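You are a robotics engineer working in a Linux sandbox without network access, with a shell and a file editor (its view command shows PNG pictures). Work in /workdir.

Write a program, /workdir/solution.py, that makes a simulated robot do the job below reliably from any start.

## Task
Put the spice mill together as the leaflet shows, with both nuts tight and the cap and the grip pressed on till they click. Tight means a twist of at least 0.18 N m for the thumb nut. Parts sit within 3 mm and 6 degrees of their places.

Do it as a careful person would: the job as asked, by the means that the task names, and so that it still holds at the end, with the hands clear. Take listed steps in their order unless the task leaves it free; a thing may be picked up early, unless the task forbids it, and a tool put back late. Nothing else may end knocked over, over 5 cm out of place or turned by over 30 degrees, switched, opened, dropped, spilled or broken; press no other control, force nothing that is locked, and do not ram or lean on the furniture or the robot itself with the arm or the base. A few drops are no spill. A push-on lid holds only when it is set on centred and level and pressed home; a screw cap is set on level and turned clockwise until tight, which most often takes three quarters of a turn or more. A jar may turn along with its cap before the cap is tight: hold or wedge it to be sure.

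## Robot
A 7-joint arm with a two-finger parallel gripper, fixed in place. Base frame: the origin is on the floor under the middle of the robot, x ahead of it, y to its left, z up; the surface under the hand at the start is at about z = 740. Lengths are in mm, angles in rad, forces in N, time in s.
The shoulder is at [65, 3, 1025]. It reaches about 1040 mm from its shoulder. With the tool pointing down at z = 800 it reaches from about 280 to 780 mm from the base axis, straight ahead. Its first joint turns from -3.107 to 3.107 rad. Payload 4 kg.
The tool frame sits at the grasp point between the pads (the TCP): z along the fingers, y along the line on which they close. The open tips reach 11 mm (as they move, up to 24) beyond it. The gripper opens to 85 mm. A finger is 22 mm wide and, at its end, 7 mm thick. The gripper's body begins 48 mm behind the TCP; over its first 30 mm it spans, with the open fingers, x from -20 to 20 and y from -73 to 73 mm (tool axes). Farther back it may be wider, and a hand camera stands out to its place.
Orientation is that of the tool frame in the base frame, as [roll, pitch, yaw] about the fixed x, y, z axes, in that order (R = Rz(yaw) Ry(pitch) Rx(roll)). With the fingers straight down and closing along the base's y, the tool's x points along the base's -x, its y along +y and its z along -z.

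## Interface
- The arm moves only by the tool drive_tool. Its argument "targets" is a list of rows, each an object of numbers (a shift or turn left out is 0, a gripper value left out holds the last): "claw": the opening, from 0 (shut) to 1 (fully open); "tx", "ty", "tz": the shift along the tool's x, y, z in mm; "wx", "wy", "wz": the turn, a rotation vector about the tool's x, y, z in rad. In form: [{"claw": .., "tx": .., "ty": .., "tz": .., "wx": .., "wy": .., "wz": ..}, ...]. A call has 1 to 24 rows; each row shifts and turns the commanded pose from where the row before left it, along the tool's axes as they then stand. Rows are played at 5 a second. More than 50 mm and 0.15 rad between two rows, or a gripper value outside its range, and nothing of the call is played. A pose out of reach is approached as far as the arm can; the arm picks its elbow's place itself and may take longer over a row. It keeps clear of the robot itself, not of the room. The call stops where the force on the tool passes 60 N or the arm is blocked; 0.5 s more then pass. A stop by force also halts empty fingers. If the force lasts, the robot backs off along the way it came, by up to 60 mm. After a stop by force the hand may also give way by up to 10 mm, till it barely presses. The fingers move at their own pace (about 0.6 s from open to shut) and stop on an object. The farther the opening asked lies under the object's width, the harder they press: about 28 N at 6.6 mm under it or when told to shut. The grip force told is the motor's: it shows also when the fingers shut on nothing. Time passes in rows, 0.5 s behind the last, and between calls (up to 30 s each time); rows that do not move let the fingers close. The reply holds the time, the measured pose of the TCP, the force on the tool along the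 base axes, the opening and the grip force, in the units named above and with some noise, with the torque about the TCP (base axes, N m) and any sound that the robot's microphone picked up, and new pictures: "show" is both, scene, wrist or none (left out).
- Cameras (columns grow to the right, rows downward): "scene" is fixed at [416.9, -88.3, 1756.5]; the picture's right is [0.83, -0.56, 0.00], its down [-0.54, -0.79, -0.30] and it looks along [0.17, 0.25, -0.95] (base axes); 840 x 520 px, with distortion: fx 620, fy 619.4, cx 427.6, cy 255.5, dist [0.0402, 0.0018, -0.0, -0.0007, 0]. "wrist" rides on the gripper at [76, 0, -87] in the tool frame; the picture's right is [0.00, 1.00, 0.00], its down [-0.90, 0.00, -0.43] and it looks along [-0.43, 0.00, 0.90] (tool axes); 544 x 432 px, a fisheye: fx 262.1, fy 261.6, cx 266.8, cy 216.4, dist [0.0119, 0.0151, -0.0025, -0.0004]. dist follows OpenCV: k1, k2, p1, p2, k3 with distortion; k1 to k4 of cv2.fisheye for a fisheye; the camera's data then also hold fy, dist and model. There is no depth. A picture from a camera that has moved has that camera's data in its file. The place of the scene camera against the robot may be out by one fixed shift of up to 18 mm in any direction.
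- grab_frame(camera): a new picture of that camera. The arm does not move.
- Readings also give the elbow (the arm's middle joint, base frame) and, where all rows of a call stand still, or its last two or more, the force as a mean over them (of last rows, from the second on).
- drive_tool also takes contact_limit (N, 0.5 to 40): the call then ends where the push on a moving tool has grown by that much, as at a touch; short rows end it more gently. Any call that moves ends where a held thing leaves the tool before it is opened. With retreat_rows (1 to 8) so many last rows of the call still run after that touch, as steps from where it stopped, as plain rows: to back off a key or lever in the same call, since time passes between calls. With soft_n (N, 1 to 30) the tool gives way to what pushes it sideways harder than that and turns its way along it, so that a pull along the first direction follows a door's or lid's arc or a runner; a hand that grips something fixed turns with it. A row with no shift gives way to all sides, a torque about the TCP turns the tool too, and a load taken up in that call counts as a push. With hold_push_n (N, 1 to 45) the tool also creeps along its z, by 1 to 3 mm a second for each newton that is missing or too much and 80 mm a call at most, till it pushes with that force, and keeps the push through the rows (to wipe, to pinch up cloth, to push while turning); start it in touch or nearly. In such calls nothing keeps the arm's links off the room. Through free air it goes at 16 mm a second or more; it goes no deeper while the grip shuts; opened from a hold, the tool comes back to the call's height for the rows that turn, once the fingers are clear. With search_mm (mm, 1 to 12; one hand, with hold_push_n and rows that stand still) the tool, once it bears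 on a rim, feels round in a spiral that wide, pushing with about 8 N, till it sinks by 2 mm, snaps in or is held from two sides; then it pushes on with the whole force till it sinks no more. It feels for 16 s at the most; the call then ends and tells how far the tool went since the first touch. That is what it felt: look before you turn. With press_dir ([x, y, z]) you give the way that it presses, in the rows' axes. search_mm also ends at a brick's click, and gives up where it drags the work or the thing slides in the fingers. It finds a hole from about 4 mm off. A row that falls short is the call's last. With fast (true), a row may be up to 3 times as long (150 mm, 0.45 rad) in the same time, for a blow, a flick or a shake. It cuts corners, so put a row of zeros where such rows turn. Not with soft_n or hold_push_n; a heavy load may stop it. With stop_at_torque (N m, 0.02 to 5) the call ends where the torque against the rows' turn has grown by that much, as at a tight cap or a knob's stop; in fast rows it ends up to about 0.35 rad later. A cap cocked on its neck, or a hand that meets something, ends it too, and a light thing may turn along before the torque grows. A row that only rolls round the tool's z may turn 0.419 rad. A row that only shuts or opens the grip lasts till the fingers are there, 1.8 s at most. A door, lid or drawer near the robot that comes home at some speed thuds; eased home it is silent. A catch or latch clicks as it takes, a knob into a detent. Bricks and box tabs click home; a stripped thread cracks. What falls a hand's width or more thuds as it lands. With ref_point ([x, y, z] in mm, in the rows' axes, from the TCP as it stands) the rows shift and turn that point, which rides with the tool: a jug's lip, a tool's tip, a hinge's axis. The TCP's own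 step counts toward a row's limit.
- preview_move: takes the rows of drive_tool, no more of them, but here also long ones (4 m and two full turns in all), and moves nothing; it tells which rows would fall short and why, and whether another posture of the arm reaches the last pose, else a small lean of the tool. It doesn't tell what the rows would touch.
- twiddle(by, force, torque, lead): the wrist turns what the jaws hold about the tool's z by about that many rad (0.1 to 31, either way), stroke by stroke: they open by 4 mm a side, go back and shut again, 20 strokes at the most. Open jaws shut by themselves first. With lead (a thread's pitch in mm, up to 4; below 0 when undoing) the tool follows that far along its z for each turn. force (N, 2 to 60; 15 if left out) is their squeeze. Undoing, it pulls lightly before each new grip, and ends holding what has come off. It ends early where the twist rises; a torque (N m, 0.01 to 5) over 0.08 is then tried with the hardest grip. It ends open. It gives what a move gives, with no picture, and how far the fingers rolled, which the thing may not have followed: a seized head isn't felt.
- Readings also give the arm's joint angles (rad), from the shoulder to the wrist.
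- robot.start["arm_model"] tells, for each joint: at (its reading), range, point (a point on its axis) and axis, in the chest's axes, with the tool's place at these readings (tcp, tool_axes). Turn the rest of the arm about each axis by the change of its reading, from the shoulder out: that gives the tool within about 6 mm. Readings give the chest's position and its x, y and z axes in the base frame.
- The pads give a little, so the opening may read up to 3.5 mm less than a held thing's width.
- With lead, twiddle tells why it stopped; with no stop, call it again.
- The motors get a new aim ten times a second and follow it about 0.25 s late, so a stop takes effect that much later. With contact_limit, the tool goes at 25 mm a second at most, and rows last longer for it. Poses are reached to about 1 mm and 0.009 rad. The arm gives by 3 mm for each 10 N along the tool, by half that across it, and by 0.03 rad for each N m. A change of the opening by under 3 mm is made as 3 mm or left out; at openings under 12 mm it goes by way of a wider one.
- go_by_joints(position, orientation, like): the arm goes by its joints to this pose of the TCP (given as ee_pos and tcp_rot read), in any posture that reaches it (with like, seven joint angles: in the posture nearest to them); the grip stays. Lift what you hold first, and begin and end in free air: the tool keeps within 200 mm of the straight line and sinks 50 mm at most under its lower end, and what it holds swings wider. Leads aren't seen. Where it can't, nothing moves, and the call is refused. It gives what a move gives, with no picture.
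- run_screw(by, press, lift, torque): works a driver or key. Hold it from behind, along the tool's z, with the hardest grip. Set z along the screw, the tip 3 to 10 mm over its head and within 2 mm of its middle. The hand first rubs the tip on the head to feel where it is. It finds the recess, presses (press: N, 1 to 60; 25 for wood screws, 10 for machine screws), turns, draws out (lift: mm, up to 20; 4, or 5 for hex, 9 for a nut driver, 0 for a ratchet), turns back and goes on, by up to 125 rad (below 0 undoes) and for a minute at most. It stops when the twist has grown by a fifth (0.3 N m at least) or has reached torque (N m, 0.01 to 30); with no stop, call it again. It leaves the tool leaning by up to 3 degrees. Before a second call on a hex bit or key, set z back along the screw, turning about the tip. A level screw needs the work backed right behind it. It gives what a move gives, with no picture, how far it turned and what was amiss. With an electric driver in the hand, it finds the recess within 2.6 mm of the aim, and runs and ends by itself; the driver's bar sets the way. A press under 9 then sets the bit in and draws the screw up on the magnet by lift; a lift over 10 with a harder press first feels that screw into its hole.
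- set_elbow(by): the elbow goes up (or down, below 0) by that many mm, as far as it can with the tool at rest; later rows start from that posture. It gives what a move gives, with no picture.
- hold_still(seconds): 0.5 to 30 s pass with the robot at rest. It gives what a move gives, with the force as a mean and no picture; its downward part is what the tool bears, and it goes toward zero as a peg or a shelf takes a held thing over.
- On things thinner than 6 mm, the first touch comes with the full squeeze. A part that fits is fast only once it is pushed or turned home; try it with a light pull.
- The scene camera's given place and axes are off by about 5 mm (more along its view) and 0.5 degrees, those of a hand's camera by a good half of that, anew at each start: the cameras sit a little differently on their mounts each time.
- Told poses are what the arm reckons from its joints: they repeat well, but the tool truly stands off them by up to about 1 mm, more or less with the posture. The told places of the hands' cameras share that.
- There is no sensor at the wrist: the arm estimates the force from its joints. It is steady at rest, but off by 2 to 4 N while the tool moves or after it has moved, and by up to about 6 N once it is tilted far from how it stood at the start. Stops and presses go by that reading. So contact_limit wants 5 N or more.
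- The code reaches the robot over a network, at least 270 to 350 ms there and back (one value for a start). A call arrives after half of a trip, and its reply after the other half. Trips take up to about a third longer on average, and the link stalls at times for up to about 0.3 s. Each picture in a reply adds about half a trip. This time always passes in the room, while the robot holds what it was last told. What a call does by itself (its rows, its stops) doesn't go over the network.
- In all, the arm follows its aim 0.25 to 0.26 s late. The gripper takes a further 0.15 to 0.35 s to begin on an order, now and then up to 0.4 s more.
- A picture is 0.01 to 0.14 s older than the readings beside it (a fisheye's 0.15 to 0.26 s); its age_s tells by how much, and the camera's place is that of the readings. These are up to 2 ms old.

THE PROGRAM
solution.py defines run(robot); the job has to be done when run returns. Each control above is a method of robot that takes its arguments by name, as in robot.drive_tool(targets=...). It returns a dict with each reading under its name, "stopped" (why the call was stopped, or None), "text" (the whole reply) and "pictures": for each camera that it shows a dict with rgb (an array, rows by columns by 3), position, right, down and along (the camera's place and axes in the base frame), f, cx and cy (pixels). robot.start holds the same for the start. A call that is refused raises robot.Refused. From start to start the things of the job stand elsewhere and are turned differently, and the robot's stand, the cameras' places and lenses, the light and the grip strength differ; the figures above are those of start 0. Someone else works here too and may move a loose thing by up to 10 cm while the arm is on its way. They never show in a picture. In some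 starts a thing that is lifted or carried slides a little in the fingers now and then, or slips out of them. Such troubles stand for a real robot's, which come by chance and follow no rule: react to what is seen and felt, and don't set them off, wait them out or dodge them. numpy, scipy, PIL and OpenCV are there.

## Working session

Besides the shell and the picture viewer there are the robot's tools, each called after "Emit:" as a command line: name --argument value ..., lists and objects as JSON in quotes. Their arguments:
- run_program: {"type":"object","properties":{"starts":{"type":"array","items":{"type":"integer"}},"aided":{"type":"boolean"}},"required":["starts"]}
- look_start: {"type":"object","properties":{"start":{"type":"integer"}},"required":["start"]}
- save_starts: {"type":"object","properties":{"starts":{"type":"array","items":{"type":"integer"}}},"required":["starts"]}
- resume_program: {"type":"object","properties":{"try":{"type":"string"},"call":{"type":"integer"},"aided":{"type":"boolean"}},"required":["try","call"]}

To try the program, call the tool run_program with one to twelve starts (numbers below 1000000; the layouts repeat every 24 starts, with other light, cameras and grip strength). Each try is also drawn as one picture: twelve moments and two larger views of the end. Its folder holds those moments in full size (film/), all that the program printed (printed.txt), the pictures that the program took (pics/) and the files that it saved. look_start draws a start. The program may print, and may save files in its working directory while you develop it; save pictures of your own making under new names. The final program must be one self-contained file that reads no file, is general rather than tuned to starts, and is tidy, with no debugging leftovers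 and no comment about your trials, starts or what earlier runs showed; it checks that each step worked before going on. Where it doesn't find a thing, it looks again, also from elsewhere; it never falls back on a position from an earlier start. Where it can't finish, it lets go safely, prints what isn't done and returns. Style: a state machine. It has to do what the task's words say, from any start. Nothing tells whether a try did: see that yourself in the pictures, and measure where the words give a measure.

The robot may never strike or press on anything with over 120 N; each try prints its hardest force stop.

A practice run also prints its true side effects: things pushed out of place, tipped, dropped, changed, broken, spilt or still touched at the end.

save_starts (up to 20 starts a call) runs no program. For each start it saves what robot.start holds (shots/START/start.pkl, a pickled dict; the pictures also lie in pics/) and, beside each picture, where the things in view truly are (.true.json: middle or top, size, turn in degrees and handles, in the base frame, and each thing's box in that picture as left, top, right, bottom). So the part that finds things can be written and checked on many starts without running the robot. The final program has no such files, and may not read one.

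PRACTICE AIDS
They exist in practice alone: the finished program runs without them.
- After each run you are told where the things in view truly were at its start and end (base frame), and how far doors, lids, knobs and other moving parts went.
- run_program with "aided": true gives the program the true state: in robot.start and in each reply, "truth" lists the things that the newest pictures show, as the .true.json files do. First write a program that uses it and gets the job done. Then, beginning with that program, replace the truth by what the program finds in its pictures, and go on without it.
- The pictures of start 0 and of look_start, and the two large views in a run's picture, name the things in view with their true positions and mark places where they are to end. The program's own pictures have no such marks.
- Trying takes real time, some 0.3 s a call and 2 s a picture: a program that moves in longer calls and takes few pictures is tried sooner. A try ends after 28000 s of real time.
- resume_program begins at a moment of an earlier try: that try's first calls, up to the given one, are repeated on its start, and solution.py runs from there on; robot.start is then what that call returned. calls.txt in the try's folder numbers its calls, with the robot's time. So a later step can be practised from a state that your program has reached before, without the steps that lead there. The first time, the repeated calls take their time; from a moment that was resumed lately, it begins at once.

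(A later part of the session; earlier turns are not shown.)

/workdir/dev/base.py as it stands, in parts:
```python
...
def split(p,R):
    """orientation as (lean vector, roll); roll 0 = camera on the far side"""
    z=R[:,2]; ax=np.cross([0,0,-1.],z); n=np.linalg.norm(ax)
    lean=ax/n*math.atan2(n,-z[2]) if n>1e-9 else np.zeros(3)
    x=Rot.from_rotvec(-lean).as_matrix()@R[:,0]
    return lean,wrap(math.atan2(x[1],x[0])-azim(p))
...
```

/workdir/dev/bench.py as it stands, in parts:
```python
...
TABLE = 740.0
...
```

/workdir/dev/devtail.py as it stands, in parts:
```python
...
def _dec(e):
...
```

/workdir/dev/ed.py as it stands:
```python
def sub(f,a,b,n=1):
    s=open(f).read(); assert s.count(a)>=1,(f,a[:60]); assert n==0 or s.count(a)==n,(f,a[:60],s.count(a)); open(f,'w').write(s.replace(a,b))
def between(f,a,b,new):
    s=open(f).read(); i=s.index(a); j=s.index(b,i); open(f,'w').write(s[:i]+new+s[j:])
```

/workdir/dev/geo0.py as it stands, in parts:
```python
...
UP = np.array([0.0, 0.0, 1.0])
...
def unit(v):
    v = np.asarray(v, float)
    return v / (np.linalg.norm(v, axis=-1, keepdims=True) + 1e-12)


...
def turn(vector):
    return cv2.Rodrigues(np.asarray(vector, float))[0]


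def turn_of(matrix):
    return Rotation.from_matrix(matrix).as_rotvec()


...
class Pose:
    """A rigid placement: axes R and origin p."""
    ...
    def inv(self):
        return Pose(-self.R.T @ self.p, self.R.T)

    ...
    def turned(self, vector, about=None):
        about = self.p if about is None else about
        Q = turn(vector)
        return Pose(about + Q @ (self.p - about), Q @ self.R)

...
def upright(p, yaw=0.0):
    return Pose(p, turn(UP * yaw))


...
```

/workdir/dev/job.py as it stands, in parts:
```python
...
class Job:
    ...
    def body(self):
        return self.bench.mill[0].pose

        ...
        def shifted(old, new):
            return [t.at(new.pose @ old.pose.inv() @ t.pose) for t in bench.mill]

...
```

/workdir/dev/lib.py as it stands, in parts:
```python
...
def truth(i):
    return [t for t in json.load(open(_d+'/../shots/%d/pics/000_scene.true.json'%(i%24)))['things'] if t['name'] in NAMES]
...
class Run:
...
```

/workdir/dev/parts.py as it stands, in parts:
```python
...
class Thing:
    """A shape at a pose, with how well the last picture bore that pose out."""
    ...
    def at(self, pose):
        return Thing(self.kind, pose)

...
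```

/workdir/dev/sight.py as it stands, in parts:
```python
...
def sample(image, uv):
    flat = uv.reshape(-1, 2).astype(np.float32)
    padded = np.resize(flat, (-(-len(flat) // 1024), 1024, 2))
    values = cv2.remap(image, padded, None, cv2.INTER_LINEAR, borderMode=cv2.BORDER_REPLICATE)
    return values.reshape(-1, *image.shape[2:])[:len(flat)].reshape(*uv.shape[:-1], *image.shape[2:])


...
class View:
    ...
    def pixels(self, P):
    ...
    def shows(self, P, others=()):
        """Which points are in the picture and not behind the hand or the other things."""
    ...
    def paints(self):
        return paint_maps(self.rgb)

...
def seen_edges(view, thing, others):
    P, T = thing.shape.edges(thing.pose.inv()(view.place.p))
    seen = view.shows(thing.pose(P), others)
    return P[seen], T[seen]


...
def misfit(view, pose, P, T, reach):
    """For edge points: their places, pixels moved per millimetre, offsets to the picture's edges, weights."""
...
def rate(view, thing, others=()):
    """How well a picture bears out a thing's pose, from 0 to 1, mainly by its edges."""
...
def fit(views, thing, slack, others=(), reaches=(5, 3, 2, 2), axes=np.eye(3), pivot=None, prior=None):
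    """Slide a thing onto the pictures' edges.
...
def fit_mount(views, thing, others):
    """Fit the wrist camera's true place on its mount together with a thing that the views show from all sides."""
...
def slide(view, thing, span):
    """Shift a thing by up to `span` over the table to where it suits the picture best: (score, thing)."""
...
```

View /workdir/dev/m1.png

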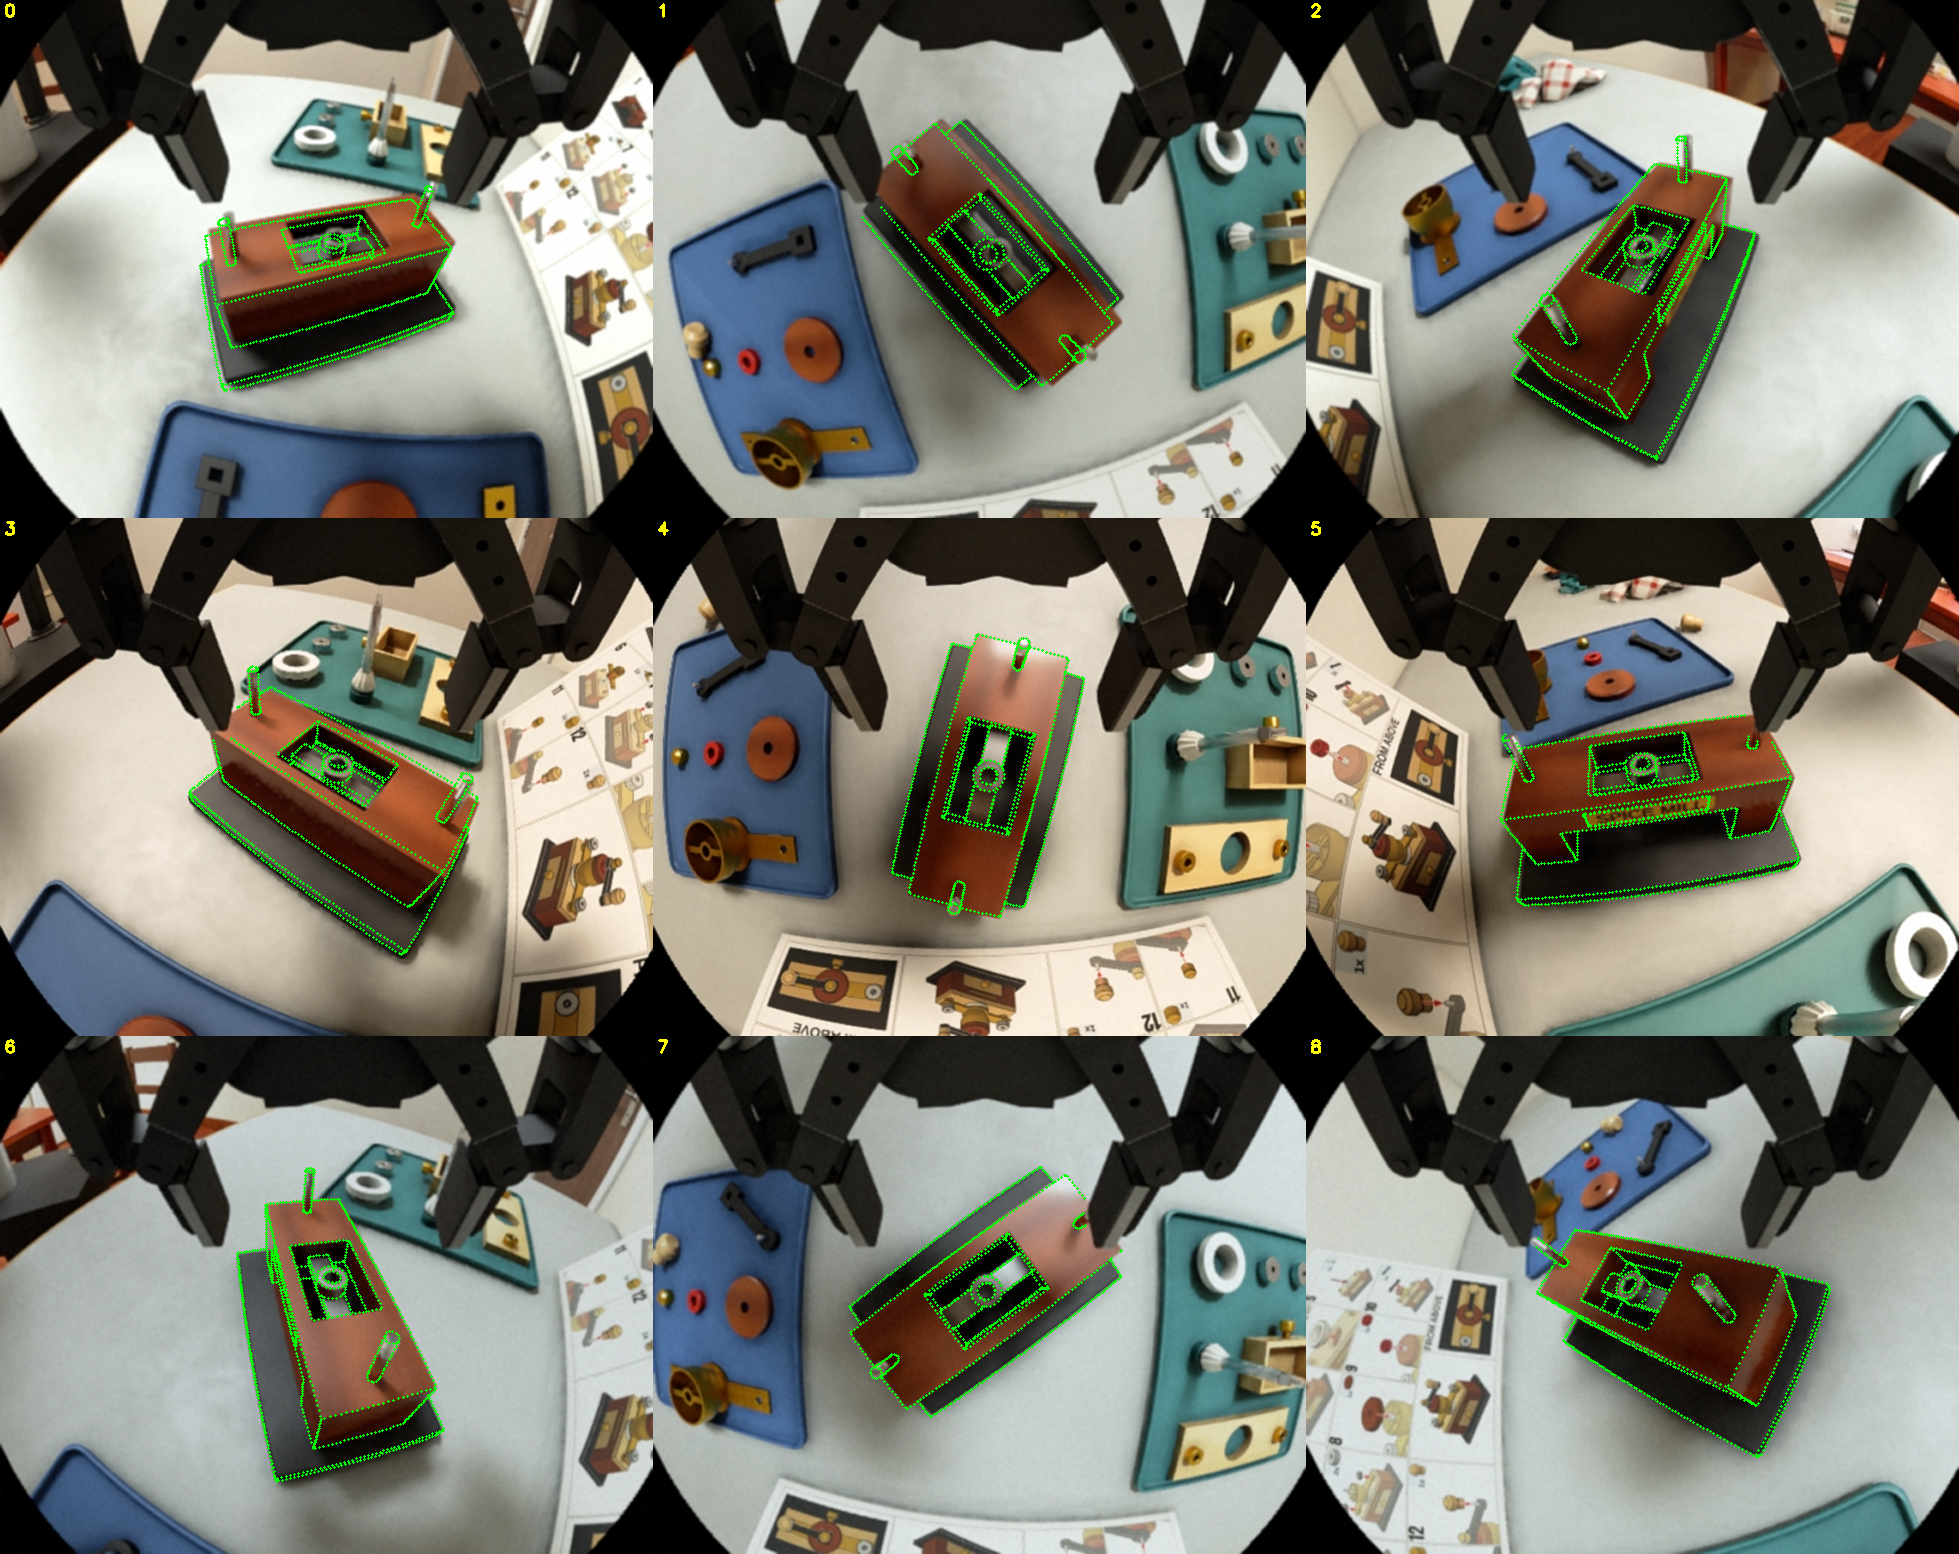

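```bash
cd /workdir/dev && python - <<'E'
from ed import *
between('sight.py','def fit_mount','def facing_front','''def fit_mount(views, thing, others):
    """Fit the wrist camera's true place on its mount together with a thing that the views show from all sides."""
    stiffness = 1 / np.square([3, 3, 5, 0.008, 0.008, 0.008, 20, 20, 0.01, 0.0001, 0.0001, 0.5])
    mount, pose, guesses = Pose(), thing.pose, []
    for view in views:
        view.place = view.told
        seeds = [slide(view, thing.at(pose.shifted(view.told.R[:, 2] * d)), 9)[1] for d in (-9, -4.5, 0, 4.5, 9)]
        fits = [fit([view], seed, (3, 3, 3, 0.005, 0.005, 0.03), others) for seed in seeds]
        guesses.append(max(fits, key=lambda t: t.match))
    for number, reach in enumerate((4, 4, 3, 3, 2, 2)):
        H = np.diag(stiffness)
        g = -stiffness * np.r_[mount.p, turn_of(mount.R), pose.p - thing.pose.p, turn_of(pose.R @ thing.pose.R.T)]
        for view, guess in zip(views, guesses):
            P, T = seen_edges(view, thing.at(pose), others)
            W, gain, offset, weight = misfit(view, pose, P, T, reach)
            if number == 0:
                offset, weight = np.sum(gain * (guess.pose(P) - W), axis=1), np.full(len(P), guess.match ** 4)
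            own = gain @ view.place.R
            J = np.c_[-own, -np.cross(view.place.inv()(W), own), gain, np.cross(W - pose.p, gain)]
            H += J.T @ (J * weight[:, None]) / 4
            g += J.T @ (weight * offset) / 4
        x = np.linalg.solve(H, g)
        mount, pose = mount @ Pose(x[:3], turn(x[3:6])), pose.turned(x[9:]).shifted(x[6:9])
        for view in views:
            view.place = view.told @ mount
    return mount, Thing(thing.kind, pose, np.mean([rate(view, thing.at(pose), others) for view in views]))


''')
E
cat > t10.py <<'E'
from lib import *
import sys
ims=[]
print(truth(1)[0])
for d in sorted(glob.glob('../runs/01[1-4]*')):
    name=d.split('/')[-1]
    r=Run(name); ks=[k for k in r.states if k[1]=='CALIBRATE']
    for k in ks[:2]:
        st=_dec(r.states[k]); body=next(t for t in st['bench']['loose'] if t.kind=='body'); others=[t for t in st['bench']['loose'] if t is not body]
        views=[r.view(n,Pose()) for n in range(k[0]+1,k[0]+6) if n in r.files]
        t0=time.time()
        m,f=fit_mount(views,body.at(upright([*body.pose.p[:2],TABLE],body.pose.yaw)),others)
        ev=[]
        for pose in (f.pose,f.pose.turned(UP*math.pi)):
            row=[]
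            for v in views:
                P=pose([(x,-29.5,z) for x in range(-30,31,2) for z in (56,59.5,63)]); c=unit(P.mean(0)-v.place.p)@pose.R[:,1]
                Q=pose([(x,-29,z) for x in (*range(-78,-56,2),*range(56,78,2)) for z in (56,59.5,63)])
                if c>0.1 and v.shows(P).sum()>20:
                    a=sample(v.rgb,v.pixels(P[v.shows(P)])).mean(0); b=sample(v.rgb,v.pixels(Q[v.shows(Q)])).mean(0)
                    row.append('c%.2f:%.2f/%.2f'%(c,np.log((a[1]+8)/(a[2]+8))-np.log((b[1]+8)/(b[2]+8)),sample(v.paints['brass'],v.pixels(P[v.shows(P)])).mean()))
            ev.append(row)
        print(name,m.p,turn_of(m.R)*1000,'%.1f'%math.degrees(f.pose.yaw),[round(rate(v,f,others),2) for v in views],'%.1f'%(time.time()-t0),ev)
E
python t10.py
```

```text
{'name': 'spice mill body', 'centre': [455.0, 483.0, 792.0], 'size': [190.0, 110.0, 104.0], 'yaw': 177.0, 'tilt': 0, 'foot_top_z': [740.0, 843.0], 'box': [387, 189, 451, 298]}Traceback (most recent call last):
  File "/workdir/dev/t10.py", line 9, in <module>
    st=_dec(r.states[k]); body=next(t for t in st['bench']['loose'] if t.kind=='body'); others=[t for t in st['bench']['loose'] if t is not body]
       ^^^^
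NameError: name '_dec' is not defined
```

```bash
cd /workdir/dev && sed -i 's/^from lib import \*/from lib import *\nfrom lib import _dec/' t10.py && sed -i "s/'%.1f'%math.degrees(f.pose.yaw),/'%.1f'%math.degrees(f.pose.yaw),truth(int(name.split('start')[1]))[0]['yaw'],/" t10.py && python t10.py
```

```text
{'name': 'spice mill body', 'centre': [455.0, 483.0, 792.0], 'size': [190.0, 110.0, 104.0], 'yaw': 177.0, 'tilt': 0, 'foot_top_z': [740.0, 843.0], 'box': [387, 189, 451, 298]}
011_start3 [0.03 0.74 0.42] [-4.01  1.54  0.04] -13.7 -13.0 [0.68, 0.58, 0.75, 0.62, 0.72] 4.5 [['c0.23:0.35/0.91', 'c0.48:0.79/1.00'], ['c0.58:-0.02/0.00']]
012_start0 [ 0.52 -1.71 -0.07] [ 0.9   2.68 -1.45] -61.0 -61.0 [0.76, 0.7, 0.73, 0.74, 0.73] 4.4 [[], ['c0.12:0.39/0.00']]
012_start3 [0.13 0.76 0.45] [-3.64  1.35 -0.98] -13.6 -13.0 [0.68, 0.6, 0.76, 0.62, 0.73] 4.4 [['c0.23:0.34/0.91', 'c0.49:0.79/1.00'], ['c0.58:-0.02/0.00']]
012_start9 [2.3  1.86 2.72] [-0.43  3.69  0.56] -150.6 -150.0 [0.74, 0.64, 0.78, 0.64, 0.72] 4.4 [['c0.34:0.25/1.00'], []]
013_start0 [ 0.63 -1.74 -0.09] [ 0.83  2.06 -0.2 ] -61.0 -61.0 [0.78, 0.71, 0.77, 0.74, 0.69] 4.3 [[], ['c0.12:0.38/0.00']]
013_start3 [0.22 0.76 0.44] [-3.45  1.03 -1.6 ] -13.6 -13.0 [0.69, 0.6, 0.74, 0.64, 0.78] 4.2 [['c0.23:0.33/0.89', 'c0.48:0.79/1.00'], ['c0.58:-0.03/0.00']]
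013_start9 [2.49 2.16 2.55] [0.12 3.45 1.01] -150.6 -150.0 [0.77, 0.67, 0.78, 0.65, 0.77] 4.3 [['c0.34:0.27/1.00'], []]
014_start0 [ 0.67 -1.76  0.01] [ 0.8   2.06 -0.5 ] -61.0 -61.0 [0.78, 0.71, 0.77, 0.73, 0.72] 4.2 [[], ['c0.12:0.40/0.00']]
014_start1 [ 0.34  1.18 -1.07] [-0.76 -2.58 -1.92] -3.0 177.0 [0.59, 0.58, 0.67, 0.62, 0.75] 4.3 [['c0.15:0.30/0.00', 'c0.12:0.26/0.07'], []]
014_start3 [0.09 0.78 0.51] [-3.7   1.45 -1.8 ] 166.4 -13.0 [0.69, 0.59, 0.76, 0.52, 0.67] 4.2 [['c0.58:-0.03/0.00'], ['c0.23:0.35/0.89', 'c0.48:0.79/1.00']]
014_start5 [ 1.61 -0.72  4.82] [ 2.27 -1.5  -2.09] -152.8 -153.0 [0.71, 0.67, 0.66, 0.63, 0.74] 4.2 [['c0.21:0.58/0.98', 'c0.38:0.48/1.00'], ['c0.14:0.11/0.00', 'c0.51:0.04/0.01']]
014_start5 [ 1.29 -1.16  4.81] [ 0.28  0.64 -1.94] 27.3 -153.0 [0.61, 0.57, 0.73, 0.63, 0.69] 4.2 [['c0.14:0.15/0.00', 'c0.50:0.10/0.04'], ['c0.21:0.62/0.99', 'c0.39:0.48/1.00']]
014_start7 [2.36 1.81 2.43] [-3.75  5.43 -3.42] 164.1 164.0 [0.71, 0.72, 0.77, 0.69, 0.69] 4.0 [['c0.58:0.65/1.00', 'c0.10:0.15/0.35'], ['c0.21:0.04/0.00', 'c0.48:0.04/0.02']]
014_start7 [2.37 1.55 2.49] [-5.95  5.89 -2.36] 164.0 164.0 [0.75, 0.72, 0.78, 0.64, 0.73] 3.9 [['c0.58:0.64/0.99', 'c0.10:0.12/0.35'], ['c0.21:0.07/0.00', 'c0.48:0.03/0.01']]
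014_start9 [2.57 2.28 2.55] [0.6  2.95 1.46] -150.7 -150.0 [0.78, 0.71, 0.77, 0.63, 0.77] 4.1 [['c0.34:0.27/1.00'], []]
```

```bash
cd /workdir/dev && grep -h twiddle ../runs/014_start{3,0}/trace.txt | cut -c1-520 | head -7; grep -h -A1 "SCREW" ../runs/014_start5/trace.txt | head -3| cut -c1-300; cat geo0.py | sed -n 1,110p
```

```text
[107] twiddle 16.23 moment: [-0.29, -0.05, -0.08] | opening: 37.1 | grip_force: 0.1 | fingers rolled: 16.232 | strokes: 6 [-69.86  -1.36 100.61]
[108] twiddle 28.80 moment: [-0.09, -0.24, -0.13] | opening: 37.8 | grip_force: 0.0 | fingers rolled: 12.566 | strokes: 5 [-69.98  -1.15  99.8 ]
[109] stopped: twiddle the twist at the wrist rose to the torque asked for
[109] twiddle 37.79 moment: [-0.1, -0.11, -0.14] | opening: 37.8 | grip_force: 0.1 | fingers rolled: 8.988 | strokes: 6 | stopped: the twist at the wrist rose to the torque asked for [-69.08  -2.    98.31]
[126] twiddle 16.23 moment: [0.01, -0.06, 0.02] | opening: 37.1 | grip_force: 0.0 | fingers rolled: 16.232 | strokes: 6 [65.8  -0.51 98.93]
[127] twiddle 31.94 moment: [-0.19, -0.1, -0.12] | opening: 37.1 | grip_force: 0.0 | fingers rolled: 15.708 | strokes: 6 [66.09 -0.13 97.53]
[128] stopped: twiddle the twist at the wrist rose to the torque asked for
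[127] == SCREW first thumb nut t=391 cpu=65
[128] twiddle 16.06 moment: [0.29, 0.41, 0.14] | opening: 35.9 | grip_force: 0.0 | fingers rolled: 16.057 | strokes: 6 [-69.31   2.1   99.94]
--
import collections
import enum
import functools
import heapq
import itertools
import math

import cv2
import numpy as np
from scipy.spatial.transform import Rotation

UP = np.array([0.0, 0.0, 1.0])


# ---------------------------------------------------------------- geometry

def unit(v):
    v = np.asarray(v, float)
    return v / (np.linalg.norm(v, axis=-1, keepdims=True) + 1e-12)


def wrap(angle, period=2 * math.pi):
    return (angle + period / 2) % period - period / 2


def turn(vector):
    return cv2.Rodrigues(np.asarray(vector, float))[0]


def turn_of(matrix):
    return Rotation.from_matrix(matrix).as_rotvec()


def heading(v):
    return math.atan2(v[1], v[0])


def level(angle):
    return np.array([math.cos(angle), math.sin(angle), 0.0])


def angle_between(a, b):
    return math.atan2(np.linalg.norm(np.cross(a, b)), np.dot(a, b))


def swing(a, b):
    """The shortest turn that takes direction a to direction b."""
    return turn(unit(np.cross(a, b)) * angle_between(a, b))


class Pose:
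    """A rigid placement: axes R and origin p."""

    def __init__(self, p=(0, 0, 0), R=None):
        self.p = np.array(p, float)
        self.R = np.eye(3) if R is None else np.array(R, float)

    def __matmul__(self, other):
        return Pose(self.p + self.R @ other.p, self.R @ other.R)

    def __call__(self, points):
        return np.asarray(points, float) @ self.R.T + self.p

    def inv(self):
        return Pose(-self.R.T @ self.p, self.R.T)

    def shifted(self, by):
        return Pose(self.p + by, self.R)

    def turned(self, vector, about=None):
        about = self.p if about is None else about
        Q = turn(vector)
        return Pose(about + Q @ (self.p - about), Q @ self.R)

    @property
    def yaw(self):
        return heading(self.R[:, 0])

    @property
    def tilt(self):
        return angle_between(self.R[:, 2], UP)


def upright(p, yaw=0.0):
    return Pose(p, turn(UP * yaw))


def square_up(matrix):
    u, _, vt = np.linalg.svd(matrix)
    return u @ vt


# ---------------------------------------------------------------- shapes

class Box:
    def __init__(self, xs, ys, zs, paint=None):
        self.lo, self.hi = np.array([xs, ys, zs], float).T
        self.paint = paint

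    def inside(self, P, margin):
        return np.all((P > self.lo + margin) & (P < self.hi - margin), axis=-1)

    def creases(self, gap):
        points, tangents = [], []
        for a in range(3):
            b, c = (a + 1) % 3, (a + 2) % 3
            along = spread(self.lo[a], self.hi[a], gap)
            for vb in (self.lo[b], self.hi[b]):
                for vc in (self.lo[c], self.hi[c]):
                    P = np.zeros((len(along), 3))
```

```bash
cd /workdir/dev && grep -h "check \[" ../runs/01[3-4]*/trace.txt | sed -E 's/^\[[0-9]+\] check //; s/\(.*//' | awk '{gsub(/[][]/," "); print}' | sort -k3 -n | awk '{printf "%s,%s,%s t%s m%s | ", $1,$2,$3,$4,$6} END {print ""}'; grep -h " load " ../runs/014*/trace.txt | sed -E 's/^\[[0-9]+\] load //; s/\(.*//' | awk '{gsub(/[][]/," "); printf "%s,%s,%s t%s m%s | ", $1,$2,$3,$5,$7} END {print ""}'
```

```text
0.06,-1.43,13.22 t0.63 m0.69 | 0.33,-2.76,13.6 t0.53 m0.56 | -0.1,-2.13,13.75 t2.05 m0.69 | 0.12,-2.45,13.8 t2.31 m0.66 | 0.25,-2.07,14.19 t2.54 m0.59 | 0.23,-3.59,14.75 t3.70 m0.43 | 0.17,0.12,55.81 t0.05 m0.71 | 0.02,-0.5,56.04 t0.26 m0.59 | 0.06,0.08,56.06 t0.05 m0.73 | 0.32,-0.29,56.07 t0.26 m0.70 | -0.24,0.17,56.11 t0.14 m0.69 | -0.01,-0.18,56.36 t0.39 m0.70 | -0.2,0.48,70.18 t0.85 m0.68 | 0.7,0.55,70.24 t0.46 m0.67 | -0.21,0.52,70.31 t0.91 m0.67 | 0.23,0.16,70.35 t0.61 m0.78 | 0.46,1.04,70.49 t1.10 m0.76 | 0.35,-0.69,70.64 t0.24 m0.76 | -0.03,0.22,71.64 t0.86 m0.64 | -0.09,-0.08,71.69 t0.43 m0.63 | -0.05,0.26,71.82 t0.46 m0.70 | 0.51,1.53,71.91 t0.41 m0.62 | -0.96,0.98,71.93 t0.53 m0.60 | -0.49,0.65,72.16 t0.77 m0.65 | 1.08,-0.58,92.56 t0.09 m0.56 | -0.28,0.79,92.64 t0.11 m0.59 | -0.66,0.73,92.8 t0.18 m0.65 | -0.5,0.61,92.89 t0.44 m0.68 | 0.23,0.25,93.02 t0.16 m0.69 | -68.06,0.88,94.73 t1.29 m0.71 | 68.17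,-0.62,95.18 t0.64 m0.78 | -68.32,0.42,95.51 t0.79 m0.75 | -68.97,-0.6,95.7 t0.76 m0.70 | 68.2,-0.33,95.74 t0.97 m0.79 | 68.23,0.01,95.77 t0.21 m0.69 | -67.83,0.1,95.78 t1.07 m0.74 | 68.27,-0.57,95.9 t0.53 m0.72 | -68.32,-0.13,96. t0.17 m0.57 | 68.21,-0.57,96.37 t0.67 m0.61 | -0.71,1.09,136.03 t0.54 m0.83 | 0.12,0.54,136.38 t0.29 m0.73 | 0.19,-0.86,136.55 t0.61 m0.65 | 0.73,0.25,136.75 t0.15 m0.61 | -0.92,1.98,136.78 t0.74 m0.65 | 0.15,0.03,145.67 t0.34 m0.68 | -0.21,0.42,145.89 t0.24 m0.50 | 0.47,-1.47,146.07 t0.49 m0.49 | -1.03,0.57,146.12 t0.24 m0.80 | -0.13,0.87,146.94 t0.41 m0.53 | 1.38,-2.58,156.08 t1.28 m0.58 | -1.42,0.48,157.41 t2.89 m0.77 | -0.61,0.2,157.46 t2.06 m0.65 | -0.98,1.36,158.07 t2.88 m0.75 | 0.53,2.54,165.27 t0.69 m0.55 | 76.42,3.28,165.51 t0.71 m0.20 | 74.66,2.3,165.73 t1.23 m0.16 | 0.14,-0.11,165.96 t0.66 m0.73 | 1.39,-1.55,166.9 t0.44 m0.81 | 
-0.71,-0.75,0.05 t-0. m0.67 | 0.32,-0.35,0.04 t0. m0.58 | 0.78,-0.95,0.52 t0. m0.62 | 0.07,-0.2,0.01 t-0. m0.58 | 0.13,0.09,0.01 t-0. m0.44 | 0.35,-0.23,0.06 t-0.01 m0.63 | -0.64,-0.2,-0.01 t0. m0.69 | -0.42,-0.28,-0.01 t0. m0.78 | 0.37,-0.39,-0.04 t-0.01 m0.71 | -1.57,-0.27,0.11 t0.01 m0.69 | 0.71,-0.65,-0.26 t-0. m0.75 | 0.32,-0.02,0.01 t-0.01 m0.80 | -0.12,-0.19,0.02 t-0. m0.59 | 0.22,0.67,-0.01 t0. m0.52 | -1.13,-0.38,3.13 t-0.14 m0.39 | -1.97,-0.17,5.26 t0.18 m0.51 | -7.95,-0.14,9.52 t-0.38 m0.30 | -0.02,-0.41,-0.02 t0.01 m0.68 | -0.29,0.81,-0.26 t0.01 m0.53 | 0.56,0.5,0.06 t-0. m0.68 | -0.27,0.85,-0.01 t-0.01 m0.55 | 0.05,0.06,0. t-0.01 m0.46 | -0.05,0.92,-0.01 t-0.01 m0.66 | 0.2,0.64,0. t-0. m0.61 | 0.41,0.8,0. t-0. m0.68 | -1.54,1.09,0.08 t-0.01 m0.83 | -1.1,0.75,-0. t0. m0.57 | -0.06,-0.21,0.04 t-0. m0.55 | -1.,0.05,-0.27 t-0.2 m0.34 | 0.39,0.63,1.5 t0. m0.56 | -0.84,0.81,-0.01 t0.01 m0.76 | -0.87,0.4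,0.01 t-0. m0.62 | 0.4,1.06,-0.24 t0.01 m0.57 | -0.25,0.12,0.24 t-0. m0.71 | 0.17,0.68,0.02 t-0. m0.47 | -0.1,-0.29,-0. t0. m0.34 | -0.03,0.9,-0.09 t-0. m0.61 | -0.96,0.6,-0.02 t-0. m0.59 | 0.36,0.36,-0. t-0. m0.74 | -1.76,-0.07,0.1 t-0.01 m0.54 | -1.32,0.86,-0.2 t-0. m0.62 | -0.29,-0.23,-0.04 t-0. m0.56 | -1.63,0.96,-0.4 t0.02 m0.76 | -1.56,0.59,0.48 t0. m0.64 | 0.07,-1.39,1.42 t0. m0.63 | 0.36,0.24,-0.09 t0. m0.64 | 0.2,0.23,-0.81 t0.02 m0.54 | -0.33,-0.46,-0.54 t-0. m0.66 | -0.78,-0.29,-0.01 t-0.01 m0.57 | -0.12,-0.03,-0.01 t0. m0.50 | 0.13,0.43,-0.01 t0.01 m0.54 | -0.05,0.14,-0.04 t0. m0.56 | 0.89,-0.25,-1.55 t-0.05 m0.65 | 0.12,0.05,0.01 t-0. m0.65 | -0.17,0.29,-0.11 t0. m0.64 | 
```

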